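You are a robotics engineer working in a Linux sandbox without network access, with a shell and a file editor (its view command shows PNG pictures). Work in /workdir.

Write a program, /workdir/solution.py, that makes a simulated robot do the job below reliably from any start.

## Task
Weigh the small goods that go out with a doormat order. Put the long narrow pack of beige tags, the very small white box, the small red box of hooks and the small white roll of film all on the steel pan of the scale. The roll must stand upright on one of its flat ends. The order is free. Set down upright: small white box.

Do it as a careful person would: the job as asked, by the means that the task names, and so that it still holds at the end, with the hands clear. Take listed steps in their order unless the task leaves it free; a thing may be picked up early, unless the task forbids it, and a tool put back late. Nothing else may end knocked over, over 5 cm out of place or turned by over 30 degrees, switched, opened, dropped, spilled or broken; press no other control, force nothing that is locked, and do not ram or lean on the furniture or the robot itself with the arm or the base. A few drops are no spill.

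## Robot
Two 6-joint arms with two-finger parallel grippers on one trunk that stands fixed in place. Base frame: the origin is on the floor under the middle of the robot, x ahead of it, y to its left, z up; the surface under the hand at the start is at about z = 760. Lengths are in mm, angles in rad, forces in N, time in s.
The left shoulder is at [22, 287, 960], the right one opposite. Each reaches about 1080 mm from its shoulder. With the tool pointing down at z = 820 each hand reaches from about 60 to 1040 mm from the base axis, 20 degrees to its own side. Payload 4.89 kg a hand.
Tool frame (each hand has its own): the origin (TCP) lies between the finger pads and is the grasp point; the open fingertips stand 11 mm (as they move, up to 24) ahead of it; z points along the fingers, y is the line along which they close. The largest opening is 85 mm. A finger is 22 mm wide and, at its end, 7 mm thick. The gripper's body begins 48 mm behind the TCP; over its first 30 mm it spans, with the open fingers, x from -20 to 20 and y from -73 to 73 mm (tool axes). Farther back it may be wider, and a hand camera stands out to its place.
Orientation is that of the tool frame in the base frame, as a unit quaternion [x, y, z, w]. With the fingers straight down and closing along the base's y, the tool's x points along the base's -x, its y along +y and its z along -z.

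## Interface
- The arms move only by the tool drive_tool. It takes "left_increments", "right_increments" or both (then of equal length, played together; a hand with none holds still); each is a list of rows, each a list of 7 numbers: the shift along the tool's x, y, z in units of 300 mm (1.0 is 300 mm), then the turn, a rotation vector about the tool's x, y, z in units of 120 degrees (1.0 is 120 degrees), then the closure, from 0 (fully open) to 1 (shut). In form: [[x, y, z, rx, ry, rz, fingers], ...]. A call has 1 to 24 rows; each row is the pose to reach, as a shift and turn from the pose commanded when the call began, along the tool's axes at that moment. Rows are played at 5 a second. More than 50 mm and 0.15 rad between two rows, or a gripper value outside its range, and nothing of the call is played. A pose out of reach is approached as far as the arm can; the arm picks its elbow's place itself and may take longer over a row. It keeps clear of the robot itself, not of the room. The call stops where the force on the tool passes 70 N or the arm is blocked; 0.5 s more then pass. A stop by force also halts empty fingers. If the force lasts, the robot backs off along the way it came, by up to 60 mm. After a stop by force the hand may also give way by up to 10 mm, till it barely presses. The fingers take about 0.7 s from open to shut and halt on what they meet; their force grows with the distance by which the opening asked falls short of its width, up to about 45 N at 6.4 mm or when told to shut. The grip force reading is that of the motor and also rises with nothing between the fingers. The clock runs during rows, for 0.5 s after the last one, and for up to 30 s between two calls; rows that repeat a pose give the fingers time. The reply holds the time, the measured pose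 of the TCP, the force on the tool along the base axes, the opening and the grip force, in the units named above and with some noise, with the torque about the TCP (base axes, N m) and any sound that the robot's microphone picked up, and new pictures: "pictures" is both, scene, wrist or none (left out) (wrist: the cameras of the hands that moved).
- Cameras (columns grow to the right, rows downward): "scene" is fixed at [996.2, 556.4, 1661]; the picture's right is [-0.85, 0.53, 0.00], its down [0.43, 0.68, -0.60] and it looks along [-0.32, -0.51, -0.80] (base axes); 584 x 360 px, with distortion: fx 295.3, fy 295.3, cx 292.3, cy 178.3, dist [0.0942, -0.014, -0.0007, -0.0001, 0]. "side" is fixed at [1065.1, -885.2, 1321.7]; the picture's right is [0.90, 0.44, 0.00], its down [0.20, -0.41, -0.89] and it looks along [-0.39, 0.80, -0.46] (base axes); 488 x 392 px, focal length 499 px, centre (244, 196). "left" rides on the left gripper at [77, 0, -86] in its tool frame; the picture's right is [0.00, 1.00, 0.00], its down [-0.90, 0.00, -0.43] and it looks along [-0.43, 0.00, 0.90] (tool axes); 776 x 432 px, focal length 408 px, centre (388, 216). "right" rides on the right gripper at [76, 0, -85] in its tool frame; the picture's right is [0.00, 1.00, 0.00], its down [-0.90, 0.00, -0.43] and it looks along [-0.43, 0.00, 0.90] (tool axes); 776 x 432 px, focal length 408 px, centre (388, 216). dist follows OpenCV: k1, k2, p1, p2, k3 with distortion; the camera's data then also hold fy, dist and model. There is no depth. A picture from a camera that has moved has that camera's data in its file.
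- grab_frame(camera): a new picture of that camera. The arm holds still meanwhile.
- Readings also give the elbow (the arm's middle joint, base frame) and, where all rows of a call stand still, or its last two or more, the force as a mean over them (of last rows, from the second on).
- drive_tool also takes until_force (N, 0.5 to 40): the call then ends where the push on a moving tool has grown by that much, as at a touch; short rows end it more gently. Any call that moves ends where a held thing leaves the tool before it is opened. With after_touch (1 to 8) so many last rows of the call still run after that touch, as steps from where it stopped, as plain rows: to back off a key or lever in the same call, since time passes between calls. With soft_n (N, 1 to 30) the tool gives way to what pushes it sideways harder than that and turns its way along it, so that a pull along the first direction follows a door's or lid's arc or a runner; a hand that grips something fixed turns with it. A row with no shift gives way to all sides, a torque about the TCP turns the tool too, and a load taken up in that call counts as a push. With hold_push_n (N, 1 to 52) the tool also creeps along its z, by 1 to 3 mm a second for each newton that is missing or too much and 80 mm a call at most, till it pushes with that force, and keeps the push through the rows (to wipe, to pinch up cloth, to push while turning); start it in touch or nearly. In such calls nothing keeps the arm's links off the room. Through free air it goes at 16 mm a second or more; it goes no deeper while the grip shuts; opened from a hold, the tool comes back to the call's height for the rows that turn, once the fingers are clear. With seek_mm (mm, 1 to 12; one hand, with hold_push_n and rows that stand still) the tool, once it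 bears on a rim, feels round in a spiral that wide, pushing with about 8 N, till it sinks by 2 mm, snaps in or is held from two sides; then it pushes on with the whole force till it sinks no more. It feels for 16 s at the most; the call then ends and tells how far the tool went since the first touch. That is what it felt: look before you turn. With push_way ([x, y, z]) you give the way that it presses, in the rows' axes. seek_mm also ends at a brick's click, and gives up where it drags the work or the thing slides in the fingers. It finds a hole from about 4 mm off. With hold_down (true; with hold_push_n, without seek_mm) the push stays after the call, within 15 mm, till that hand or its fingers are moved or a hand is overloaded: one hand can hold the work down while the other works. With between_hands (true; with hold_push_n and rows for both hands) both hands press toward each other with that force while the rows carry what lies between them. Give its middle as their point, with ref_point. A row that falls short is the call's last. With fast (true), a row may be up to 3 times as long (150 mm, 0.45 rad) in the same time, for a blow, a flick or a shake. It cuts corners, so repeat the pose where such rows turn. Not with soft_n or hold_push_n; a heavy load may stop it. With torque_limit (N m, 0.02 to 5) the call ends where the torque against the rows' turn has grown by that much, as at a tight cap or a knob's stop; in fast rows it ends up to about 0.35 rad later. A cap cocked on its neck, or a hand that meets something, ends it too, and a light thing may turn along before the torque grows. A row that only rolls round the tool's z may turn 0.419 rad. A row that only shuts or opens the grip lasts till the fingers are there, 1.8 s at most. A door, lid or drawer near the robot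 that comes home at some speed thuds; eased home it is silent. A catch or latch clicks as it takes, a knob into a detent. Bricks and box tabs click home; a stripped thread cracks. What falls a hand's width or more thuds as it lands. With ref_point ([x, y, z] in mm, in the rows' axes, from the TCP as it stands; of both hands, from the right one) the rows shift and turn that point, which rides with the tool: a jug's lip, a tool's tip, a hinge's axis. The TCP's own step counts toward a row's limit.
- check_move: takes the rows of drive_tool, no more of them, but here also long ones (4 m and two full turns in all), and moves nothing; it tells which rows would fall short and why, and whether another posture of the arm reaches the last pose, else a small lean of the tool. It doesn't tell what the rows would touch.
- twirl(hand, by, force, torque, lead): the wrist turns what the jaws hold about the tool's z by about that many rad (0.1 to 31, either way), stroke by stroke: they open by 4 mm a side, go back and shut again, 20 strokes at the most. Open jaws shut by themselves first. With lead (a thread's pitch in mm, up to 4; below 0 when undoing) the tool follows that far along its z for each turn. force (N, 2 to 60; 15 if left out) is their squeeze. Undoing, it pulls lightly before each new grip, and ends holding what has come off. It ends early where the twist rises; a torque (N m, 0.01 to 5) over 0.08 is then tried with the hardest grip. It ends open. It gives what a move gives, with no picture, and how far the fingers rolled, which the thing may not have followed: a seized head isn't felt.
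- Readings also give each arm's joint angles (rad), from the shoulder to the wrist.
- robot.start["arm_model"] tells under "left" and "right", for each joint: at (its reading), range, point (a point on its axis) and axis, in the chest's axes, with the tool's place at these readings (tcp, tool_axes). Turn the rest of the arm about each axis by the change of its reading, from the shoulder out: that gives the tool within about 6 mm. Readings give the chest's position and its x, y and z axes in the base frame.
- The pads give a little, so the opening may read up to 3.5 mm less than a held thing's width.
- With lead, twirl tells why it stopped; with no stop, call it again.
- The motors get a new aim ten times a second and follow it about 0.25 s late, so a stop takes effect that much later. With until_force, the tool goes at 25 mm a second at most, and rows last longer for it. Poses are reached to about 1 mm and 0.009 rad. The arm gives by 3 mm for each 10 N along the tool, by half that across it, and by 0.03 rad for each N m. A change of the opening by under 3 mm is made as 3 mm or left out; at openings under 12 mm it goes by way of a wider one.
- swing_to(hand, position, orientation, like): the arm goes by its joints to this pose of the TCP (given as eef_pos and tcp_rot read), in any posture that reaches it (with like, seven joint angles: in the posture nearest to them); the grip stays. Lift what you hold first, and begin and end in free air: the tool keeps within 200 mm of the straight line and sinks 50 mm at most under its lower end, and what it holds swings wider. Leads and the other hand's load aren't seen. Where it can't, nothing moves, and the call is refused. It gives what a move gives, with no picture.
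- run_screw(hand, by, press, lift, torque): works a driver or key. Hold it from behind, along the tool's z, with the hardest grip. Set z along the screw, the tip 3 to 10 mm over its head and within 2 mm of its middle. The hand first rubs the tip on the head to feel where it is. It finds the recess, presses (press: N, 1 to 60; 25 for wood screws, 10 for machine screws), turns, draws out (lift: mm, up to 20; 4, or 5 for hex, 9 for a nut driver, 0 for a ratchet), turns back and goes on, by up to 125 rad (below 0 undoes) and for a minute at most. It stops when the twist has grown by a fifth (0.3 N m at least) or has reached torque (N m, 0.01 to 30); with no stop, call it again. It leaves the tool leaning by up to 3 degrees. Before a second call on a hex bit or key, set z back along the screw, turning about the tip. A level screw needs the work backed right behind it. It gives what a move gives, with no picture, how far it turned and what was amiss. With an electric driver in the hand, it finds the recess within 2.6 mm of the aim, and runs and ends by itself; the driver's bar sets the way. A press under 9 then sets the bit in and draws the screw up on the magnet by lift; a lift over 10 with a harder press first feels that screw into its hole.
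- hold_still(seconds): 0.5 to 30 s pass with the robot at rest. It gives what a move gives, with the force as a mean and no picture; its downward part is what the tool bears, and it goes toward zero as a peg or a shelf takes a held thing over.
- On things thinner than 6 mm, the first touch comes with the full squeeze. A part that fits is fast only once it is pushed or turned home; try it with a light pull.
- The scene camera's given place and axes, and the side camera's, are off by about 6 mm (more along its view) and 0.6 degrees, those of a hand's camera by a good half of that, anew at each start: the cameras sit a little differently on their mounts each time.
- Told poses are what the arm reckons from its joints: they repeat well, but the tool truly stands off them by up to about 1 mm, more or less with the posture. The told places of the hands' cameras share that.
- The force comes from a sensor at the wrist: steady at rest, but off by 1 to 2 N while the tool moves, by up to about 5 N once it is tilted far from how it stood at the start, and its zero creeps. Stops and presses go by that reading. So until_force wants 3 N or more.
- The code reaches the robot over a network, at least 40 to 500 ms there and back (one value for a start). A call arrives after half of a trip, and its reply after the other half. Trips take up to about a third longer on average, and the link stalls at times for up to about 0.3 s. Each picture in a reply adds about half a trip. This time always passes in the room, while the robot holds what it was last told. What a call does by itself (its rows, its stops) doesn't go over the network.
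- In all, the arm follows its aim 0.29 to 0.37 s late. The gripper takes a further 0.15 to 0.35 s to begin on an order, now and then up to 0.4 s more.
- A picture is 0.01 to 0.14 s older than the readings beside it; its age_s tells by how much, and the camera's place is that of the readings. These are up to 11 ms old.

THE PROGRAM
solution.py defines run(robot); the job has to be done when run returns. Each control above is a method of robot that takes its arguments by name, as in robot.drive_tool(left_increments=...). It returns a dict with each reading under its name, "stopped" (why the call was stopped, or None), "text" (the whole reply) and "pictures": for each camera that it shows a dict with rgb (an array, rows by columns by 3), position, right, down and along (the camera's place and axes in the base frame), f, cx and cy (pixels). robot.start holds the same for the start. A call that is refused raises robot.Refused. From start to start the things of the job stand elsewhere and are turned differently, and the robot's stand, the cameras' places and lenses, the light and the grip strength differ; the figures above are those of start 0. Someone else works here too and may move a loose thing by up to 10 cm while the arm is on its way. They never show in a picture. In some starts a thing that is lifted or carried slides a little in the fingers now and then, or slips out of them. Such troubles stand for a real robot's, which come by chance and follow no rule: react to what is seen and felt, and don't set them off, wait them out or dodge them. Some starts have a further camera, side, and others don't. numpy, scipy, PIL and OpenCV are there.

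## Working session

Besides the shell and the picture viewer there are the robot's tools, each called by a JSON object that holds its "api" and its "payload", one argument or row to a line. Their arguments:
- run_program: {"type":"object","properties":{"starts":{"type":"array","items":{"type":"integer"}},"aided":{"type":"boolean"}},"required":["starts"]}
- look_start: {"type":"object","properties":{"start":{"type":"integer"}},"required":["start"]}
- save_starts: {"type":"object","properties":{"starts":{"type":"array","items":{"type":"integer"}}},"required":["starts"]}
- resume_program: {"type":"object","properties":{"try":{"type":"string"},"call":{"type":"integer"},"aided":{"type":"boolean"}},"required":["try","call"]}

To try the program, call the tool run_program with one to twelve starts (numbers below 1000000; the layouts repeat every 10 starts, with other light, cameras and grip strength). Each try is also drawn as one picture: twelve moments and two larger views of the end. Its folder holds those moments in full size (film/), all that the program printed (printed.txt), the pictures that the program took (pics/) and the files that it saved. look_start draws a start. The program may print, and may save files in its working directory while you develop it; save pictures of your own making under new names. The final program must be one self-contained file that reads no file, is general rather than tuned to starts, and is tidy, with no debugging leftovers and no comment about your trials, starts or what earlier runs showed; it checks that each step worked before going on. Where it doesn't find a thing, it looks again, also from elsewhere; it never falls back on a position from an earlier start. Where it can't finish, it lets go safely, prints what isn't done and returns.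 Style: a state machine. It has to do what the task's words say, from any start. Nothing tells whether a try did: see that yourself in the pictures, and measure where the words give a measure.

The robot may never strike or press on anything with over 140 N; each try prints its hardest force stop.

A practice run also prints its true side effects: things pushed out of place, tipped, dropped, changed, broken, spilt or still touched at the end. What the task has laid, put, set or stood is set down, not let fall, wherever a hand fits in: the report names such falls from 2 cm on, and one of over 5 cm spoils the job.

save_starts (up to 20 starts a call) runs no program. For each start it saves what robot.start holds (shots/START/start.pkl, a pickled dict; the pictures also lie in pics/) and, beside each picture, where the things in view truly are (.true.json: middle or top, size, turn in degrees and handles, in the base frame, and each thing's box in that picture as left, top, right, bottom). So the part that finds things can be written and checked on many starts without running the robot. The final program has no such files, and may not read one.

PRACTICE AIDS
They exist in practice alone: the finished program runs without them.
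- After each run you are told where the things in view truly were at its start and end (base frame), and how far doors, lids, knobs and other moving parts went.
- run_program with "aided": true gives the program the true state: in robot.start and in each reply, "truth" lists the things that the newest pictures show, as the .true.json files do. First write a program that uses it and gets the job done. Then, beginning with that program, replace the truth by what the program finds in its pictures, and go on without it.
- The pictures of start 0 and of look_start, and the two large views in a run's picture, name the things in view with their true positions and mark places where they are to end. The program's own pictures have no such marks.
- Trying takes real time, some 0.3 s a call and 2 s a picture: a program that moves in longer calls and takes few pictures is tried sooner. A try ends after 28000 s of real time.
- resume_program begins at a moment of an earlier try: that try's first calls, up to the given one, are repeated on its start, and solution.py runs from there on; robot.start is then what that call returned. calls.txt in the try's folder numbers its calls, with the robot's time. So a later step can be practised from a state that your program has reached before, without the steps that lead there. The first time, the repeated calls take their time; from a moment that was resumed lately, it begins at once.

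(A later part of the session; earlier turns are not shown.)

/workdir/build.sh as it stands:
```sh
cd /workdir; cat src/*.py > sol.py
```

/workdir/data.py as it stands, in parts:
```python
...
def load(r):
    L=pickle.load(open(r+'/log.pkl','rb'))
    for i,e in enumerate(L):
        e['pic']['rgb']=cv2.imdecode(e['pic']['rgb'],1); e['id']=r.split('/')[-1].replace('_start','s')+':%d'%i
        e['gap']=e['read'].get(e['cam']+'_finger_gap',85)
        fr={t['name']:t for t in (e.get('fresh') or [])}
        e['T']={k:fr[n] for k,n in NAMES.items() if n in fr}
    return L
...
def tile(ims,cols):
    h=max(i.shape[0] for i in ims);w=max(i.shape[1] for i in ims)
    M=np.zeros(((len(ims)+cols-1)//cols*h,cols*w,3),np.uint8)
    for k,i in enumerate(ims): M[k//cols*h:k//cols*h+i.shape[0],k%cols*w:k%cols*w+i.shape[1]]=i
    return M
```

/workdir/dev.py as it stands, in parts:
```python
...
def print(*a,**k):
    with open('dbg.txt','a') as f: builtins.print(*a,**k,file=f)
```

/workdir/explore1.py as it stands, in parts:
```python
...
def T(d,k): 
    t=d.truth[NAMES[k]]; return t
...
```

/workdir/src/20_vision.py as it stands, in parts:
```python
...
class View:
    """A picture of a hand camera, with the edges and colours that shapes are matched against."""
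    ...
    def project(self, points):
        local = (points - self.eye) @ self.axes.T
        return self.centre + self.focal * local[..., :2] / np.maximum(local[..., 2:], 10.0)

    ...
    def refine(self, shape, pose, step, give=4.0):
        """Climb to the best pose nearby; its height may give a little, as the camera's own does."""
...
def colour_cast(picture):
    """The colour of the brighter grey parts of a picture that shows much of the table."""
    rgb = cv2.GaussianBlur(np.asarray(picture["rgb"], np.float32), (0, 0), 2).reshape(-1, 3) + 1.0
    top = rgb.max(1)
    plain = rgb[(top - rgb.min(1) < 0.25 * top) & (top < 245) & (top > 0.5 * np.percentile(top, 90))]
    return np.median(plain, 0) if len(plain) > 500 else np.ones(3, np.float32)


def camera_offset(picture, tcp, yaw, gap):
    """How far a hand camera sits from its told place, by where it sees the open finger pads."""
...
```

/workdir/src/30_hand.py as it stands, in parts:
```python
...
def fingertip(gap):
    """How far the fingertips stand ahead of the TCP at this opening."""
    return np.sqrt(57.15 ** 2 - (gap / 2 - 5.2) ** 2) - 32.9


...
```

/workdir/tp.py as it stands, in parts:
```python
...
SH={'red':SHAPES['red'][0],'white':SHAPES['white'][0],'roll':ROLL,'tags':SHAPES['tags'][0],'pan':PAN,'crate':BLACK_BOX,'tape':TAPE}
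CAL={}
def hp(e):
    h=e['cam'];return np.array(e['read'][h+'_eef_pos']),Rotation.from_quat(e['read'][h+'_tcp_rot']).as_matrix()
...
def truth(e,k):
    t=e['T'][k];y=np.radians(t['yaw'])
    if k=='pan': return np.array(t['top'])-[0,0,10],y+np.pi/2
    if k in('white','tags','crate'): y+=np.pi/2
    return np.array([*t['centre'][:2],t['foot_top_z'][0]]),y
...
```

```bash
cd /workdir && cat src/20_vision.py src/30_hand.py
```

```text
# ---------------------------------------------------------------- seeing

class View:
    """A picture of a hand camera, with the edges and colours that shapes are matched against."""
    DIRECTIONS = 12

    def __init__(self, picture, eye, cast, own_fingers):
        self.rgb = np.asarray(picture["rgb"], np.float32)
        self.eye = eye
        self.cast = cast
        self.axes = np.array([picture["right"], picture["down"], picture["along"]], float)
        self.focal = float(picture["f"])
        self.centre = np.array([picture["cx"], picture["cy"]], float)
        self.height, self.width = self.rgb.shape[:2]
        hidden = np.zeros((self.height, self.width), np.uint8)
        for corners in own_fingers:
            cv2.fillConvexPoly(hidden, cv2.convexHull(self.project(corners).astype(np.int32)), 1)
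        hidden = cv2.dilate(hidden, np.ones((19, 19), np.uint8))
        hidden[:2] = hidden[-2:] = hidden[:, :2] = hidden[:, -2:] = 1
        self.open = hidden == 0
        self.widened = {}

    def project(self, points):
        local = (points - self.eye) @ self.axes.T
        return self.centre + self.focal * local[..., :2] / np.maximum(local[..., 2:], 10.0)

    def pixels(self, columns, rows):
        """Indices into a flattened picture; spots outside it fall on its hidden border."""
        return (np.clip(rows, 0, self.height - 1).astype(np.int32) * self.width
                + np.clip(columns, 0, self.width - 1).astype(np.int32))

    def shows(self, points):
        return self.open.ravel()[self.pixels(*np.moveaxis(self.project(points), -1, 0))]

    @cached_property
    def edges(self):
        """For each direction, how surely a clean edge of that direction passes each pixel."""
        logs = np.log(self.rgb + 30.0)
        red, green, blue = np.moveaxis(logs, -1, 0)
        tint = cv2.GaussianBlur(np.dstack([red + blue - 2 * green, red - blue]), (0, 0), 0.8)
        image = cv2.GaussianBlur(np.dstack([logs.mean(-1), tint]), (0, 0), 0.9)
        slope_x = cv2.Sobel(image, -1, 1, 0, scale=1 / 8)
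        slope_y = cv2.Sobel(image, -1, 0, 1, scale=1 / 8)
        x, y = np.meshgrid(np.arange(-5, 6), np.arange(-5, 6))
        maps = []
        for angle in np.arange(self.DIRECTIONS) * np.pi / self.DIRECTIONS:
            c, s = float(np.cos(angle)), float(np.sin(angle))
            along, across = x * c + y * s, y * c - x * s
            stroke = np.exp(-along ** 2 / 16 - across ** 2 / 0.6)
            flanks = np.exp(-along ** 2 / 4 - (abs(across) - 3) ** 2 / 0.8)
            step = self.strength(cv2.filter2D(slope_y * c - slope_x * s, -1, stroke / stroke.sum()))
            crest = np.maximum(step - cv2.filter2D(step, -1, flanks / flanks.sum()), 0)
            clutter = cv2.filter2D(self.strength(slope_x * c + slope_y * s), -1, stroke / stroke.sum())
            maps.append(255 * ramp(crest / (crest + 0.7 * clutter + 0.002), 0.28, 0.75) * self.open)
        return np.array(maps, np.uint8)

    @staticmethod
    def strength(slopes):
        return np.sqrt(cv2.transform(slopes * slopes, np.ones((1, 3))))

    def edges_within(self, slack):
        if slack not in self.widened:
            disc = cv2.getStructuringElement(cv2.MORPH_ELLIPSE, (2 * slack + 1, 2 * slack + 1))
            self.widened[slack] = np.array([cv2.dilate(one, disc) for one in self.edges]).ravel()
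        return self.widened[slack]

    @cached_property
    def colours(self):
        """How well each pixel fits each named colour, whatever the exposure and the colour cast."""
        soft = cv2.GaussianBlur(self.rgb, (0, 0), 1.2) + 1.0
        grey = soft.mean(-1)
        burnt = ramp(grey, 228, 248)
        balanced = soft * (self.cast.mean() / self.cast) ** (1 - burnt[..., None])
        red, green, blue = np.moveaxis(balanced, -1, 0)
        light = grey / np.percentile(grey[self.open], 92)
        neutral = ramp(1 - balanced.min(-1) / balanced.max(-1), 0.2, 0.1)
        warmth = (red - blue) / red
        hue = (green - blue) / np.maximum(red - blue, 1.0)
        rough = np.hypot(cv2.Sobel(grey, -1, 1, 0), cv2.Sobel(grey, -1, 0, 1)) / (8 * grey)
        even = ramp(cv2.blur(rough, (5, 5)), 0.03, 0.012)
        beige = ramp(warmth + 0.025 * burnt, 0.03, 0.09) * ramp(warmth, 0.6, 0.45) * ramp(hue, 0.08, 0.2) * ramp(hue, 1.15, 0.95)
        return {
            "red": ramp(warmth, 0.06, 0.2) * ramp(hue, 0.3, 0.18),
            "beige": np.maximum(beige * ramp(light, 0.2, 0.35), 0.62 * burnt),
            "yellow": ramp(warmth, 0.15, 0.35) * ramp(hue, 0.5, 0.7),
            "white": neutral * ramp(light, 0.3, 0.45) * (0.5 + 0.5 * even),
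            "film": neutral * ramp(light, 0.25, 0.4),
            "bore": ramp(light, 0.55, 0.35),
            "dark": ramp(light, 0.55, 0.35),
            "neutral": neutral * ramp(light, 0.15, 0.25),
            "table": neutral * ramp(light, 0.45, 0.6),
        }

    def spots(self, points, poses):
        """The columns and rows at which a shape's points appear, for each pose (x, y, z, yaw)."""
        x, y, z = points.T
        terms = np.column_stack([poses[:, :3] - self.eye, np.cos(poses[:, 3]), np.sin(poses[:, 3]), np.ones(len(poses))])
        right, down, ahead = (
            terms.astype(np.float32) @ np.array([0 * x + a, 0 * x + b, 0 * x + c, a * x + b * y, b * x - a * y, c * z], np.float32)
            for a, b, c in self.axes)
        scale = self.focal / np.maximum(ahead, 10.0)
        return right * scale + float(self.centre[0]), down * scale + float(self.centre[1])

    def paint_match(self, shape, poses):
        match = np.ones(len(poses))
        for colour, points in shape.paint.items():
            at = self.pixels(*self.spots(points, poses))
            seen = self.open.ravel()[at]
            match *= (self.colours[colour].ravel()[at] * seen).sum(1) / np.maximum(seen.sum(1), len(points) / 2)
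        return match

    def outline_match(self, shape, poses, slack, samples):
        """How well the edges that the shape would show in each pose are there, from 0 to 1."""
        c, s = np.cos(poses[:, 3]), np.sin(poses[:, 3])
        x, y, z = (self.eye - poses[:, :3]).T
        eye = np.stack([c * x + s * y, c * y - s * x, z], -1)
        middles = shape.ends.mean(1)
        one, other = (eye @ normals.T > (middles * normals).sum(1) for normals in np.moveaxis(shape.normals, 1, 0))
        visible = np.where(shape.smooth, one ^ other, one | other)
        used = visible.any(0)
        (u, v), (end_u, end_v) = (self.spots(ends, poses) for ends in np.moveaxis(shape.ends[used], 1, 0))
        du, dv = end_u - u, end_v - v
        length = np.hypot(du, dv) + 0.1
        layer = np.rint(np.arctan2(dv, du) * (self.DIRECTIONS / np.pi)).astype(np.int32) % self.DIRECTIONS * self.open.size
        edges = self.edges_within(slack)
        found, seen = np.zeros_like(u), np.zeros_like(u)
        for fraction in np.linspace(0, 1, samples + 2)[1:-1].tolist():
            at = self.pixels(u + du * fraction, v + dv * fraction)
            found += edges[layer + at]
            seen += self.open.ravel()[at]
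        found, seen = found / (255 * samples), seen / samples
        weight = visible[:, used] * np.minimum(length / 8, np.sqrt(length / 8)) * (0.4 + 0.6 * middles[used, 2] / shape.size[2])
        in_view = np.maximum((weight * seen).sum(1), 0.8 * weight.sum(1)) + 0.01
        if not shape.smooth.any() and slack < 2:
            for fraction in (-9 / length, 1 + 9 / length):
                found -= 0.25 * seen * edges[layer + self.pixels(u + du * fraction, v + dv * fraction)] / 255
        return (weight * found).sum(1) / in_view

    def match(self, shape, poses, slack, samples):
        paint = self.paint_match(shape, poses)
        likely = np.flatnonzero(paint > 0.45)
        scores = np.zeros(len(poses))
        for part in np.array_split(likely, len(likely) * len(shape.ends) // 30000 + 1):
            if len(part):
                scores[part] = ramp(paint[part], 0.1, 0.85) * self.outline_match(shape, poses[part], slack, samples)
        return scores

    def refine(self, shape, pose, step, give=4.0):
        """Climb to the best pose nearby; its height may give a little, as the camera's own does."""
        level = pose[2]
        sight = (pose[:3] + UP * shape.size[2] - self.eye) / (pose[2] + shape.size[2] - self.eye[2])
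        moves = lattice((0, -1, 1), (0, -1, 1), (0, -1, 1), (0,) if shape.round else (0, -1, 1))
        per_mm = self.focal / np.linalg.norm(pose[:3] - self.eye)
        samples = int(np.clip(150 / len(shape.ends), 2, 12))
        while step * per_mm > 0.4:
            shifts = moves * [step, step, 0.0, step / shape.radius]
            shifts[:, :3] += moves[:, 2:3] * sight * min(step, 2.0)
            for _ in range(6):
                poses = pose + shifts
                scores = self.match(shape, poses, int(step * per_mm * 0.6), samples)
                best = int(np.argmax(scores * (abs(poses[:, 2] - level) <= give)))
                pose = poses[best]
                if best == 0:
                    break
            step /= 2
        score = float(self.match(shape, pose[None], 1, samples)[0])
        return Sighting(shape, pose[:3], float(pose[3]), score)

    def find(self, shape, level, area, count=3):
        """The best fits of a shape that rests at the given level, within area (two xy corners)."""
        step = float(np.clip(shape.size[1] / 7, 3.0, 9.0))
        places = lattice(span(area[0][0], area[1][0], step), span(area[0][1], area[1][1], step), [level])
        tops = places + UP * shape.size[2]
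        places = places[self.shows(tops) & (np.linalg.norm(tops - self.eye, axis=1) < 750)]
        if not len(places):
            return []
        yaws = span(*shape.turns, 1.3 * step / shape.radius)
        ranges = np.linalg.norm(places + UP * shape.size[2] - self.eye, axis=1)
        slacks = np.rint(0.7 * step * self.focal / ranges).astype(int)
        scores = np.zeros((len(places), len(yaws)))
        for slack, (index, yaw) in itertools.product(np.unique(slacks), enumerate(yaws)):
            chosen = slacks == slack
            poses = np.column_stack([places[chosen], np.full(chosen.sum(), yaw)])
            scores[chosen, index] = self.match(shape, poses, int(slack), 3 if len(shape.ends) < 20 else 1)
        best, found = scores.max(1), []
        while len(found) < 3 * count and best.max() > 0.25:
            index = int(best.argmax())
            found.append(self.refine(shape, np.append(places[index], yaws[scores[index].argmax()]), step * 0.7))
            best[np.linalg.norm(places - places[index], axis=1) < shape.size[1] / 2] = 0
        return [replace(one, foot=np.append(one.foot[:2], level)) for one in distinct(found)[:count]]


def distinct(sightings):
    """The sightings, best first, without those that share a place with a better one."""
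    kept = []
    for one in sorted(sightings, key=lambda sighting: -sighting.score):
        if all(one.apart(other) > other.shape.size[1] * 0.8 for other in kept):
            kept.append(one)
    return kept


def colour_cast(picture):
    """The colour of the brighter grey parts of a picture that shows much of the table."""
    rgb = cv2.GaussianBlur(np.asarray(picture["rgb"], np.float32), (0, 0), 2).reshape(-1, 3) + 1.0
    top = rgb.max(1)
    plain = rgb[(top - rgb.min(1) < 0.25 * top) & (top < 245) & (top > 0.5 * np.percentile(top, 90))]
    return np.median(plain, 0) if len(plain) > 500 else np.ones(3, np.float32)


def camera_offset(picture, tcp, yaw, gap):
    """How far a hand camera sits from its told place, by where it sees the open finger pads."""
    pad = box((22, 7, 37), None)
    ends = np.concatenate([pad.ends + [0.0, side * (gap + 7) / 2, 0.0] for side in (-1, 1)])
    pads = Shape(np.array([gap, gap, 37.0]), ends, np.tile(pad.normals, (2, 1, 1)), np.ones(24, bool), {}, round=True)
    view = View(picture, np.array(picture["position"], float), None, [])
    told = np.append(tcp - UP * fingertip(gap), yaw)
    poses = told + lattice(*[span(-12, 12, 1.0)] * 3, [0.0])
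    best = poses[view.match(pads, poses, 2, 6).argmax()]
    seen = view.refine(pads, best, 0.8)
    return told[:3] - seen.foot, seen.score


# ---------------------------------------------------------------- the hand's own shape

MAX_GAP = 85.0


def fingertip(gap):
    """How far the fingertips stand ahead of the TCP at this opening."""
    return np.sqrt(57.15 ** 2 - (gap / 2 - 5.2) ** 2) - 32.9


def finger_parts(gap):
    """The corners of the convex parts of both fingers and of the palm, in the tool frame."""
    half, tip = gap / 2, fingertip(gap)
    knuckle = (np.interp(gap, (0, 43, 85), (62, 68, 71)), -np.interp(gap, (0, 43, 85), (66, 80, 94)))
    sections = (
        (11, [(half, tip), (half + 7, tip), (half + 13, tip - 7), (half + 13, tip - 42), (half, tip - 42)]),
        (18, [(half + 2, tip - 42), (half + 32, tip - 47), knuckle, (5, -80)]),
        (20, [(0, -50), (22, -50), (42, -85), (0, -85)]),
    )
    return [np.array([(x, side * y, z) for x in (-width, width) for y, z in outline])
            for side in (-1, 1) for width, outline in sections]
```

```bash
cd /workdir && cat dev.py explore1.py data.py tp.py te.py tc.py
```

```text
import numpy as np, pickle, cv2, os
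from scipy.spatial.transform import Rotation as Ro
DOWN=np.diag([-1.,1,-1])
def rz(a): return Ro.from_rotvec([0,0,a]).as_matrix()
def ry(a): return Ro.from_rotvec([0,a,0]).as_matrix()
def rx(a): return Ro.from_rotvec([a,0,0]).as_matrix()
def tool(yaw,pitch=0): return rz(yaw)@ry(-pitch)@DOWN
class Dev:
    def __init__(s,robot):
        s.r=robot; s.last=robot.start; s.grip={'left':0.,'right':0.}; s.truth={}; s.log=[]; s.note(robot.start)
    def note(s,rep):
        s.last={**s.last,**rep}
        tr=rep.get('truth')
        if tr:
            if isinstance(tr,dict): tr=tr.get('things',tr)
            for t in tr: s.truth[t['name']]=t
    def pose(s,h): return np.array(s.last[h+'_eef_pos']),Ro.from_quat(s.last[h+'_tcp_rot']).as_matrix()
    def move(s,h,p,R=None,step=45,turn=.14,grip=None,settle=0,**kw):
        if grip is not None: s.grip[h]=grip
        p=np.array(p,float)
        for _ in range(4):
            p0,R0=s.pose(h)
            R1=R0 if R is None else R
            rv=Ro.from_matrix(R0.T@R1).as_rotvec(); d=R0.T@(p-p0)
            n=int(max(1,np.ceil(np.linalg.norm(d)/step),np.ceil(np.linalg.norm(rv)/turn)))
            m=min(n,24-settle)
            rows=[list(d*(i+1)/n/300)+list(rv*(i+1)/n/(2*np.pi/3))+[s.grip[h]] for i in range(m)]
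            if m==n: rows+=[rows[-1]]*settle
            rep=s.r.drive_tool(**{h+'_increments':[[float(v) for v in r] for r in rows]},pictures='none',**kw); s.note(rep)
            if rep['stopped']: print('STOP',h,rep['stopped'],s.pose(h)[0],rep[h+'_finger_gap']); return rep
            if m==n: break
        e=np.linalg.norm(s.pose(h)[0]-p)
        if e>3: print('short',h,p,s.pose(h)[0],rep['text'][:300])
        return rep
    def fingers(s,h,g):
        s.grip[h]=g
        rep=s.r.drive_tool(**{h+'_increments':[[0,0,0,0,0,0,g]]*2},pictures='none'); s.note(rep); return rep
    def look(s,cam,tag=''):
        rep=s.r.grab_frame(camera=cam); s.note(rep)
        pic=dict(rep['pictures'][cam]); pic['rgb']=cv2.imencode('.png',pic['rgb'])[1]
        s.log.append(dict(tag=tag,cam=cam,pic=pic,truth=dict(s.truth),fresh=rep.get('truth'),read={k:v for k,v in s.last.items() if k.startswith(('left','right','clock'))}))
        return rep
    def save(s): pickle.dump(s.log,open('log.pkl','wb'))
import builtins
def print(*a,**k):
    with open('dbg.txt','a') as f: builtins.print(*a,**k,file=f)
import sys; sys.path.insert(0,'/workdir')
from dev import *
NAMES={'red':'red box of hooks','white':'small white box','roll':'white film roll','tags':'pack of kraft tags'}
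W={'red':45,'white':21,'roll':57,'tags':26}; H={'red':24,'white':26,'roll':62,'tags':16}
def tip(g): return 24-56.9+np.sqrt(57.15**2-(g/2-5.2)**2)
def wrap(a,per=np.pi): return (a+per/2)%per-per/2
PARK={'left':[400,500,1150],'right':[380,-480,1200]}
def run(robot):
    d=Dev(robot)
    try: job(d)
    finally: d.save()
def T(d,k): 
    t=d.truth[NAMES[k]]; return t
def show(d,k,tag):
    t=T(d,k); print('  ',tag,k,t['centre'],t['yaw'],t['tilt'],'t=%.1f'%d.last['clock'])
def gyaw(d,k):
    t=T(d,k); y=np.radians(t['yaw'])
    if k=='roll': return 0.
    return wrap(y if k=='red' else y+np.pi/2)
def pick(d,h,k):
    for n in range(3):
        c=np.array(T(d,k)['centre']); yaw=gyaw(d,k); show(d,k,'go')
        d.move(h,[c[0],c[1],1000],tool(yaw),grip=0); d.look(h,'far '+k); show(d,k,'far')
        for m in range(3):
            c=np.array(T(d,k)['centre']); yaw=gyaw(d,k)
            d.move(h,[c[0],c[1],c[2]+115],tool(yaw)); d.look(h,'near '+k); show(d,k,'near')
            if np.linalg.norm(c-T(d,k)['centre'])<3: break
        if T(d,k)['tilt']>20: print('TIPPED'); return None
        foot=T(d,k)['foot_top_z'][0]
        z=foot+tip(W[k])+(3 if k!='roll' else 22)
        d.fingers(h,1-min(85,W[k]+24)/85)
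        d.move(h,[c[0],c[1],z+45]); d.look(h,'low '+k); show(d,k,'low')
        r=d.move(h,[c[0],c[1],z],step=5,until_force=8); d.look(h,'at '+k); show(d,k,'at')
        if r['stopped'] or np.linalg.norm(c-T(d,k)['centre'])>5:
            d.move(h,[c[0],c[1],1000]); continue
        r=d.fingers(h,1); print('gap',r[h+'_finger_gap'],r[h+'_finger_force'],r[h+'_force'])
        r=d.move(h,[c[0],c[1],z+130],step=20); show(d,k,'up'); print('gap',r[h+'_finger_gap'],r[h+'_force'])
        if r['stopped']: print(r['text'])
        if d.last[h+'_finger_gap']>W[k]-6: return z-foot
        d.move(h,[c[0],c[1],1000],grip=0); d.look(h,'lost '+k); show(d,k,'lost')
def place(d,h,k,xy,top,yaw,off):
    r=d.move(h,[xy[0],xy[1],d.pose(h)[0][2]],tool(yaw),step=30); d.look(h,'over '+k); show(d,k,'over'); print('   tcp',d.pose(h)[0],d.last[h+'_finger_gap'])
    if r['stopped']: print(r['text'])
    if d.last[h+'_finger_gap']<W[k]-6:
        d.move(h,d.pose(h)[0]*[1,1,0]+[0,0,1000],grip=0); d.look(h,'lost '+k); show(d,k,'lost'); return False
    r=d.move(h,[xy[0],xy[1],top+off+18],step=20)
    r=d.move(h,[xy[0],xy[1],top+off-6],step=1.5,until_force=4); print('touch',d.pose(h)[0][2]-top-off,r[h+'_force'])
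    d.fingers(h,1-min(85,W[k]+22)/85)
    d.move(h,[xy[0],xy[1],top+off+110],step=25); d.fingers(h,0); d.look(h,'left '+k); show(d,k,'placed')
    return True
def park(d,h):
    p=d.pose(h)[0]; d.move(h,[p[0],p[1],max(p[2],1020)],grip=0); d.move(h,PARK[h],tool(0))
def job(d):
    for h in ('left','right'):
        p,_=d.pose(h); d.move(h,[p[0],p[1],1180])
    d.move('right',[480,-380,1200],tool(0)); d.look('right','survey')
    d.move('left',[430,200,1120],tool(0)); d.look('left','survey')
    d.move('left',[700,270,1100],tool(0)); d.look('left','survey')
    park(d,'left')
    d.move('right',[420,-100,1100],tool(0)); d.look('right','survey')
    d.move('right',[600,-60,1100],tool(0)); d.look('right','survey')
    pan=np.array(d.truth['parcel scale pan']['top'])
    slots={'red':(-50,-95),'white':(10,-55),'roll':(-40,10),'tags':(0,110)}
    for k in ('red','white','roll','tags'):
        for n in range(3):
            c=np.array(T(d,k)['centre'])
            if np.hypot(c[0]-60,c[1]+420)>870:
                park(d,'right'); off=pick(d,'left',k)
                ok=off and place(d,'left',k,pan[:2]+[-140,330],760,0,off); park(d,'left')
                if not ok: continue
            off=pick(d,'right',k)
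            if off and place(d,'right',k,pan[:2]+slots[k],865,0,off): break
    d.move('right',[pan[0]-80,pan[1],1100],tool(0)); d.look('right','final')
    d.move('right',[pan[0]-120,pan[1]+130,1080],tool(-.6)); d.look('right','final')
    park(d,'right')
import pickle,glob,cv2,json,numpy as np
NAMES={'red':'red box of hooks','white':'small white box','roll':'white film roll','tags':'pack of kraft tags','pan':'parcel scale pan','crate':'black grip box','tape':'amber parcel tape','tape2':'yellow parcel tape'}
def load(r):
    L=pickle.load(open(r+'/log.pkl','rb'))
    for i,e in enumerate(L):
        e['pic']['rgb']=cv2.imdecode(e['pic']['rgb'],1); e['id']=r.split('/')[-1].replace('_start','s')+':%d'%i
        e['gap']=e['read'].get(e['cam']+'_finger_gap',85)
        fr={t['name']:t for t in (e.get('fresh') or [])}
        e['T']={k:fr[n] for k,n in NAMES.items() if n in fr}
    return L
def shot(s):
    st=pickle.load(open(f'shots/{s}/start.pkl','rb'));out=[]
    for c in('left','right'):
        fr={t['name']:t for t in json.load(open(f'shots/{s}/pics/000_{c}.true.json'))['things']}
        out.append(dict(pic=st['pictures'][c],cam=c,id=f'sh{s}{c[0]}',tag='start',gap=85,read=st,T={k:fr[n] for k,n in NAMES.items() if n in fr}))
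    return out
def proj(p,P):
    d=np.asarray(P,float)-np.array(p['position']); z=d@np.array(p['along'])
    return np.stack([p['cx']+p['f']*(d@np.array(p['right']))/z, p['cy']+p['f']*(d@np.array(p['down']))/z],-1)
def tile(ims,cols):
    h=max(i.shape[0] for i in ims);w=max(i.shape[1] for i in ims)
    M=np.zeros(((len(ims)+cols-1)//cols*h,cols*w,3),np.uint8)
    for k,i in enumerate(ims): M[k//cols*h:k//cols*h+i.shape[0],k%cols*w:k%cols*w+i.shape[1]]=i
    return M
import sys,time,re,os
os.system('bash build.sh')
from data import *
import sol
from sol import *
cv2.setNumThreads(1)
SH={'red':SHAPES['red'][0],'white':SHAPES['white'][0],'roll':ROLL,'tags':SHAPES['tags'][0],'pan':PAN,'crate':BLACK_BOX,'tape':TAPE}
CAL={}
def hp(e):
    h=e['cam'];return np.array(e['read'][h+'_eef_pos']),Rotation.from_quat(e['read'][h+'_tcp_rot']).as_matrix()
def view(e):
    p,R=hp(e);key=(e['id'].split(':')[0],e['cam'])
    if key not in CAL:
        f=e if e['id'].startswith('sh') else [x for x in load('runs/'+key[0].replace('s','_start')) if x['cam']==e['cam']][0]
        p0,R0=hp(f);o,sc=camera_offset(f['pic'],p0,np.arctan2(-R0[0,1],R0[1,1]),85.)
        CAL[key]=(R0.T@o,colour_cast(f['pic']),sc)
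    o,cast,_=CAL[key]
    return View(e['pic'],e['pic']['position']+R@o,cast,[c@R.T+p for c in finger_parts(e['gap'])])
def truth(e,k):
    t=e['T'][k];y=np.radians(t['yaw'])
    if k=='pan': return np.array(t['top'])-[0,0,10],y+np.pi/2
    if k in('white','tags','crate'): y+=np.pi/2
    return np.array([*t['centre'][:2],t['foot_top_z'][0]]),y
def draw(im,v,s,col):
    P=np.stack(v.spots(s.shape.ends.reshape(-1,3),np.array([[*s.foot,s.yaw]])),-1).reshape(-1,2,2)
    for a,b in P: cv2.line(im,tuple((a*8-4).astype(int)),tuple((b*8-4).astype(int)),col,1,cv2.LINE_AA,3)
    cv2.putText(im,'%.2f'%s.score,tuple(P.reshape(-1,2).min(0).astype(int)),0,.45,col,1)
AREA=((330,-700),(1050,550))
if __name__=='__main__':
    L=load('runs/004_start16');ims=[]
    for e in [L[i] for i in (0,1,2,3,4,13,14,15)]:
        t=time.time();v=view(e);v.edges;v.colours;tt=[time.time()-t]
        im=e['pic']['rgb'][:,:,::-1].copy();im[~v.open]=im[~v.open]//2+np.array([60,0,0],np.uint8)
        for (k,s),col in zip(SH.items(),[(0,0,255),(255,0,255),(0,160,0),(0,140,255),(255,200,0),(0,255,255),(255,0,0)]):
            t=time.time()
            for f in v.find(s,855 if k=='pan' else 760,AREA,2): draw(im,v,f,col)
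            tt.append(time.time()-t)
        print(np.round(tt,1));ims.append(im)
    cv2.imwrite('v/a.png',tile(ims,2))
import os;os.environ['OPENBLAS_NUM_THREADS']='1'
from tp import *
from multiprocessing import Pool
def one(e,kinds):
    v=view(e);out=[]
    for k in kinds:
        s=SH[k];lev=855 if k=='pan' else 760;area=AREA;T=None;vis=0
        if k in e['T']:
            T,y=truth(e,k)
            if T[2]>850 and k!='pan': lev=865
            if abs(T[2]-lev)>4: continue
            vis=v.shows(s.ends.reshape(-1,3)[s.ends.reshape(-1,3)[:,2]>1]@about_z(y).T+T).mean()
        if e['tag'] not in('survey','start'):
            if T is None: continue
            area=(T[:2]-120,T[:2]+120)
        t=time.time();F=v.find(s,lev,area,4);t=time.time()-t
        tr=[f for f in F if T is not None and np.linalg.norm(f.foot[:2]-T[:2])<(9 if e['tag'] not in('survey','start') else 15) and (s.round or abs(wrap(f.yaw-y,np.pi/2 if k=='crate' else np.pi))<.2)]
        fa=[f for f in F if f not in tr]
        if k=='tape' and 'tape2' in e['T']: fa=[f for f in fa if np.linalg.norm(f.foot[:2]-e['T']['tape2']['centre'][:2])>20]
        out.append(dict(id=e['id'],tag=e['tag'].split()[0],k=k,vis=vis,t=t,ts=tr[0].score if tr else 0,fs=fa[0].score if fa else 0,fp=fa[0].foot if fa else None,err=tr[0].foot[:2]-T[:2] if tr else None,ey=wrap(tr[0].yaw-y,np.pi/2) if tr and not s.round else 0))
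    return out
def job(a):
    out=[]
    for e in (load(a) if isinstance(a,str) else shot(a)):
        w=e['tag'].split()
        if w[0] in('survey','start'): ks=list(SH)
        elif w[0]=='final': ks=['red','white','roll','tags']
        elif w[0] in('far','near','low','at','left','lost'): ks=[w[1]]
        else: continue
        out+=one(e,[k for k in ks if k in KS])
    return out
KS=sys.argv[1].split(',') if len(sys.argv)>1 else list(SH)
if __name__=='__main__':
    with Pool(2) as p: R=sum(p.map(job,sorted(glob.glob('runs/00[34]*'))+list(range(40)),1),[])
    pickle.dump(R,open('te.pkl','wb'))
    for k in KS:
        for tg in('start','survey','far','near','low','at','left','final'):
            A=[r for r in R if r['k']==k and r['tag']==tg];V=[r for r in A if r['vis']>(.99 if tg in('start','survey') else .3)]
            if not V: continue
            ts=np.array([r['ts'] for r in V]);fs=np.array([r['fs'] for r in A]);er=[np.linalg.norm(r['err']) for r in V if r['ts']] or [0]
            print('%-5s %-6s n%3d true min/10%%/med %.2f %.2f %.2f  false med/90%%/max %.2f %.2f %.2f wrong %d err %.1f/%.1f yaw %.1f t %.1f'%(k,tg,len(V),*np.percentile(ts,[0,10,50]),*np.percentile(fs,[50,90,100]),sum(r['fs']>r['ts'] for r in V),np.median(er),max(er),np.degrees(max(abs(r['ey']) for r in V)),np.mean([r['t'] for r in A])))
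from tp import *
E=[];ims=[]
for r in sorted(glob.glob('runs/00[34]*')):
    L=load(r)
    for h in('left','right'):
        es=[]
        for e in L:
            w=e['tag'].split()
            if e['cam']==h and w[0]=='near' and w[1] in e['T'] and w[1]!='tags':
                v=view(e);T,y=truth(e,w[1]);f=v.refine(SH[w[1]],np.append(T,y),4,8);es.append(hp(e)[1].T@(f.foot-T))
        o,c,sc=CAL[(L[0]['id'].split(':')[0],h)]
        f=[x for x in L if x['cam']==h][1];o2,s2=camera_offset(f['pic'],hp(f)[0],0,85.)
        print(r[-3:],h[0],o.round(1),'%.2f'%sc,(o2*[-1,1,-1]).round(1),'%.2f'%s2,'resid',np.mean(es,0).round(1));E.append(np.mean(es,0))
print(np.mean(E,0),np.std(E,0))
```

```bash
cd /workdir && cat kin.py | head -60; cat > tc2.py <<'E'
from tp import *
ims=[]
for r in ['runs/004_start16','runs/004_start5','runs/004_start8']:
    L=load(r)
    for h in('left','right'):
        P=[e for e in L if e['cam']==h and e['tag']=='survey']
        m=np.maximum.reduce([e['pic']['rgb'] for e in P])
        ims.append(m[:,:,::-1].copy())
cv2.imwrite('v/a.png',tile(ims,2))
E
python tc2.py
```

```text
import pickle,numpy as np
from scipy.spatial.transform import Rotation as Ro
st=pickle.load(open('shots/0/start.pkl','rb'))
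for side in ('left','right'):
    m=st['arm_model'][side]
    at=np.array(m['at']);P=np.array(m['point']);A=np.array(m['axis'])
    def fk(q):
        R=np.eye(3);t=np.zeros(3);pts=[];axs=[]
        for i in range(7):
            pts.append(R@P[i]+t);axs.append(R@A[i])
            if np.linalg.norm(A[i])<.5: continue
            r=Ro.from_rotvec(A[i]/np.linalg.norm(A[i])*(q[i]-at[i])).as_matrix()
            t=t+R@(P[i]-r@P[i]);R=R@r
        return np.array(pts),np.array(axs),R@np.array(m['tcp'])+t,R@np.array(m['tool_axes']).T
    p,a,tcp,R=fk([0,0,0,np.pi/2,np.pi/2,np.pi/2,0])
    print(side);print(np.c_[p.round(1),a.round(3)]);print(tcp.round(1),R.round(3))
```

View /workdir/v/a.png

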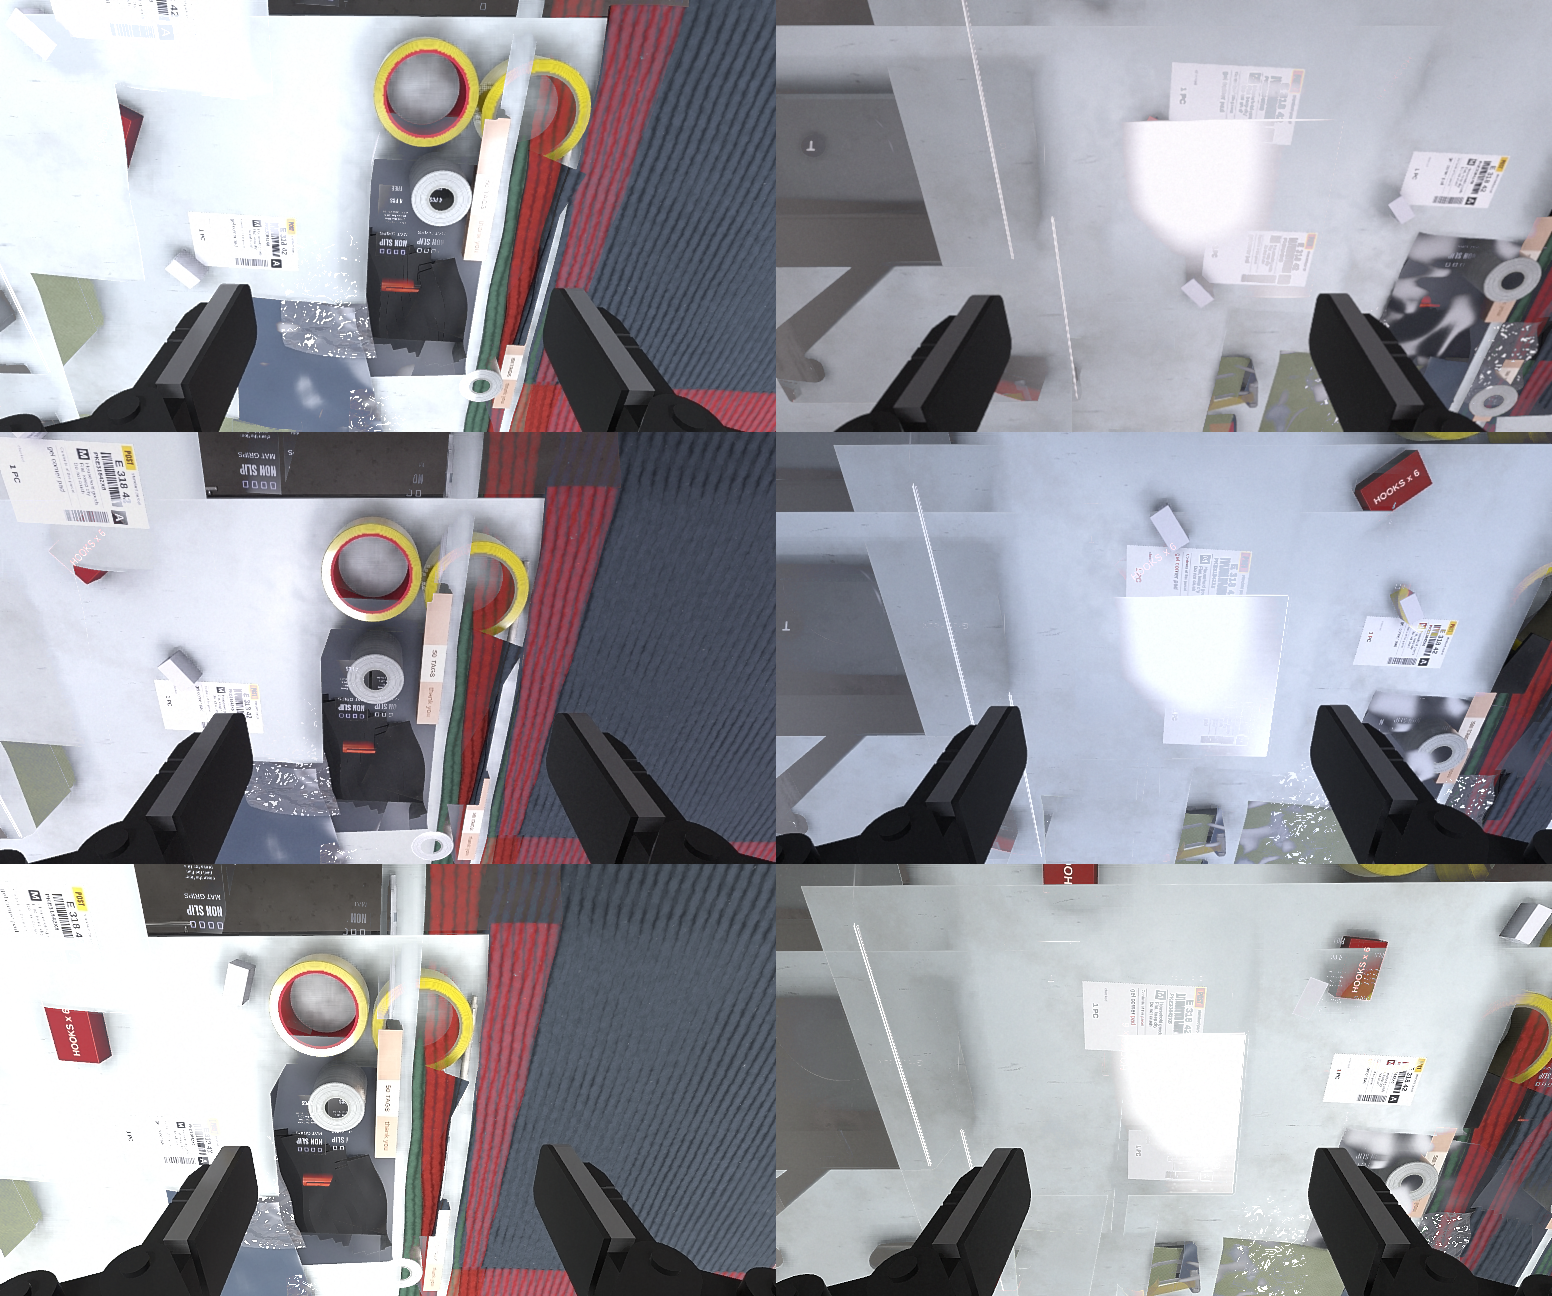

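```bash
cd /workdir && python kin.py && python - <<'E'
import re
s=open('src/20_vision.py').read()
i=s.index('def camera_offset')
s=s[:i]+'''def camera_offset(pictures, tcp, turn, gap):
    """How far a hand camera sits from its told place (tool axes), by where it sees the open pads.

    The fingers are the only thing that stays dark in all the pictures; the pose is that of the last.
    """
    view = View(pictures[-1], np.array(pictures[-1]["position"], float), None, [])
    grey = np.max([np.mean(picture["rgb"], -1) for picture in pictures], 0)
    dark = np.argwhere(cv2.medianBlur(grey.astype(np.uint8), 3) < 0.5 * np.median(grey))[:, ::-1] + 0.5
    slopes, values = [], []
    for side, (reach, axis) in itertools.product((-1, 1), ((-PAD_CORNER, 0), (PAD_CORNER, 1))):
        corner = tcp + turn @ [reach, side * gap / 2, fingertip(gap)]
        near = dark[np.linalg.norm(dark - view.project(corner), axis=1) < 45, axis]
        if len(near) < 100:
            return np.zeros(3)
        extreme = near.max() if (side, axis) == (-1, 0) else near.min()
        plane = view.axes[axis] - view.axes[2] * (extreme - view.centre[axis]) / view.focal
        slopes.append(plane @ turn)
        values.append(plane @ (corner - view.eye))
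    offset = np.linalg.lstsq(np.array(slopes), np.array(values), rcond=None)[0]
    return offset if np.linalg.norm(offset) < 14 else np.zeros(3)
'''
open('src/20_vision.py','w').write(s)
s=open('src/30_hand.py').read()
s=s.replace('MAX_GAP = 85.0\n','MAX_GAP = 85.0\nPAD_CORNER = 11.0\n')
open('src/30_hand.py','w').write(s)
s=open('tp.py').read()
a=s.index("        f=e if e['id']");b=s.index("    o,cast,_=CAL")
s=s[:a]+'''        if e['id'].startswith('sh'): CAL[key]=(np.zeros(3),colour_cast(e['pic']),0)
        else:
            P=[x for x in load('runs/'+key[0].replace('s','_start')) if x['cam']==e['cam'] and x['gap']>84.5]
            P=[x for x in P if x['tag']=='survey']+[x for x in P if x['tag'].startswith('left')][:1]
            CAL[key]=(camera_offset([x['pic'] for x in P],*hp(P[-1]),P[-1]['gap']),colour_cast(P[0]['pic']),len(P))
'''+s[b:]
open('tp.py','w').write(s)
E
cat > tc.py <<'E'
from tp import *
E=[];ims=[]
for r in sorted(glob.glob('runs/00[34]*')):
    L=load(r)
    for h in('left','right'):
        es=[];ez=[]
        for e in L:
            w=e['tag'].split()
            if e['cam']==h and w[0] in('near','low') and w[1] in e['T'] and w[1]!='tags':
                v=view(e);T,y=truth(e,w[1]);f=v.refine(SH[w[1]],np.append(T,y),3,8)
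                if f.score>.6: (es if w[0]=='near' else ez).append(hp(e)[1].T@(f.foot-T))
        o,c,sc=CAL[(L[0]['id'].split(':')[0],h)]
        print(r[-3:],h[0],o.round(1),'near',np.median(es,0).round(1),'low',np.median(ez,0).round(1) if ez else '');E.append(np.median(es,0))
print(np.mean(E,0),np.std(E,0))
E
python tc.py
```

```text
left
[[ 60.  420.    0.    0.    0.   -1. ]
 [ 60.  282.    0.   -0.    1.    0. ]
 [ 60.  282.    0.    0.    0.    0. ]
 [ 60.1 413.  425.   -0.    1.    0. ]
 [452.  413.  425.    0.   -1.   -0. ]
 [452.1 286.  425.    1.    0.    0. ]
 [552.  286.  325.    0.   -0.    1. ]]
[552.  286.1 183. ] [[-1. -0. -0.]
 [-0.  1.  0.]
 [ 0.  0. -1.]]
right
[[  60. -420.    0.    0.    0.    1.]
 [  60. -282.    0.   -0.    1.    0.]
 [  60. -282.    0.    0.    0.    0.]
 [  60. -413.  425.   -0.    1.   -0.]
 [ 452. -413.  425.    0.   -1.    0.]
 [ 452. -286.  425.   -1.   -0.   -0.]
 [ 552. -286.  325.    0.    0.   -1.]]
[ 551.9 -286.   183. ] [[-1. -0.  0.]
 [-0.  1.  0.]
 [-0.  0. -1.]]
rt0 l [-0.1 -0.5  7.2] near [0.4 0.4 2.2] low [0.9 0.  1.9]
rt0 r [ 5.9 -2.6 -5.9] near [-0.2  0.8  3.6] low [1.3 0.2 2.3]
rt1 l [0. 0. 0.] near [ 0.4 -0.  -2.6] low [ 1.4 -0.2 -4.2]
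rt1 r [ 4.1  2.1 -0.5] near [-0.8  0.7  5.4] low [0.8 0.5 2.8]
rt3 l [0. 0. 0.] near [0.8 1.9 1.5] low [1.7 1.7 0.8]
rt3 r [ 0.1 -1.1  5.8] near [-1.2  0.   5. ] low [-1.9  0.1  3.4]
t10 l [ 2.9 -2.4  8.5] near [-0.5 -0.4  2.6] low [0.2 0.  2.6]
t10 r [0.1 1.6 2.6] near [-0.5  0.7  1.7] low [-0.5 -0.2  2.1]
t11 l [0. 0. 0.] near [ 1.3 -4.5  2. ] low [ 2.4 -5.1 -0.2]
t11 r [-2.9  2.7  2.4] near [ 1.2 -0.   5.1] low [ 0.8 -0.9  3.1]
t14 l [0. 0. 0.] near [-0.9  0.4 -8. ] low 
t14 r [0.2 1.1 4.2] near [0.3 0.4 4.3] low [-0.6  0.2  5.1]
t15 l [-2.7  2.2  6.1] near [ 0.5 -0.   1.5] low [ 1.1 -0.   1.7]
t15 r [ 4.  -1.7  0.1] near [-0.4  0.2  6. ] low [-0.8 -0.   4.6]
t16 l [0. 0. 0.] near [ 1.3  5.3 -2.1] low [ 1.2  4.2 -2.1]
t16 r [-1.5  1.8  8.2] near [ 0.8 -0.2  5. ] low [ 0.8 -0.1  4. ]
t17 l [0. 0. 0.] near [-0.8  2.2 -5.6] low [-0.7  2.7 -5.6]
t17 r [-0.9 -1.5  0.5] near [-0.8 -0.7  3.6] low [-0.7 -0.5  2.1]
rt5 l [0. 0. 0.] near [ 3.4  3.  -4.3] low [ 3.2  3.  -3.6]
rt5 r [-2.4 -2.   1. ] near [ 0.9 -0.3  3.9] low [ 0.5 -0.1  3.5]
rt6 l [0. 0. 0.] near [-5.5 -3.4  7.4] low [-5.9 -3.2  7.6]
rt6 r [ 2.  -0.7  2.1] near [-0.2 -0.3  4.3] low [ 0.7 -0.6  2.5]
rt7 l [ 6.4 -0.4 -3.6] near [ 3.7  2.6 -1.5] low [ 4.8  2.2 -3. ]
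rt7 r [ 0.4 -2.4  9.6] near [-0.8 -1.2  5.5] low [ 0.  -0.9  3.5]
rt8 l [0. 0. 0.] near [-2.2  1.5  3.4] low [-1.3  1.9  1.9]
rt8 r [ 1.8 -2.5  0.1] near [0.6 0.3 3.1] low [0.5 0.2 3.6]
[0.02843113 0.36953823 2.04012029] [1.69187326 1.83110675 3.75863725]
```

```bash
cd /workdir && python - <<'E'
s=open('src/20_vision.py').read()
s=s.replace("""(reach, axis) in itertools.product((-1, 1), ((-PAD_CORNER, 0), (PAD_CORNER, 1))):
        corner = tcp + turn @ [reach, side * gap / 2, fingertip(gap)]""","""(axis, x, behind) in itertools.product((-1, 1), ((0, -11.0, 5.5), (1, 11.0, 0.0))):
        corner = tcp + turn @ [x, side * gap / 2, fingertip(gap) - behind]""")
open('src/20_vision.py','w').write(s)
s=open('src/30_hand.py').read()
s=s.replace('PAD_CORNER = 11.0\n','')
open('src/30_hand.py','w').write(s)
E
python tc.py | grep ' r \['; cat > tq.py <<'E'
from data import *
L=load('runs/004_start16')
ims=[e['pic']['rgb'][:,:,::-1] for e in L if e['tag'] in('survey','final')][:6]
cv2.imwrite('v/a.png',tile(ims,2))
E
python tq.py
```

```text
rt0 r [  8.8  -2.6 -10. ] near [2.6 0.7 0.8] low [ 4.   0.1 -2. ]
rt1 r [ 7.   2.1 -4.6] near [2.8 0.7 0.9] low [ 3.8  0.4 -1.1]
rt3 r [ 3.1 -1.1  1.8] near [0.7 0.1 3.5] low [ 0.7 -0.   0.1]
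t10 r [ 3.1  1.6 -1.5] near [ 1.9  0.8 -0. ] low [ 2.4 -0.2 -2.1]
t11 r [-0.1  2.7 -1.8] near [ 3.9 -0.3  0.9] low [ 3.8 -0.8 -1.3]
t14 r [3.1 1.1 0.1] near [2.7 0.5 1.9] low [2.1 0.1 1.4]
t15 r [ 7.  -1.7 -4. ] near [2.2 0.  0.9] low [2.4 0.1 0.4]
t16 r [1.5 1.8 4.1] near [ 3.7 -0.   0.4] low [ 3.5 -0.1  0.2]
t17 r [ 2.  -1.5 -3.6] near [ 1.9 -0.7  0.4] low [ 2.2 -0.5 -1.9]
rt5 r [ 0.4 -2.  -3.1] near [ 3.5 -0.  -0.9] low [2.9 0.  0.1]
rt6 r [ 4.9 -0.7 -2. ] near [ 2.6 -0.2  0.1] low [ 3.5 -0.6 -1.5]
rt7 r [ 3.4 -2.4  5.6] near [ 2.5 -1.2  0.9] low [ 1.9 -0.9 -0.1]
rt8 r [ 4.7 -2.5 -4.1] near [ 3.8  0.2 -0.2] low [ 3.2  0.  -0.7]
```

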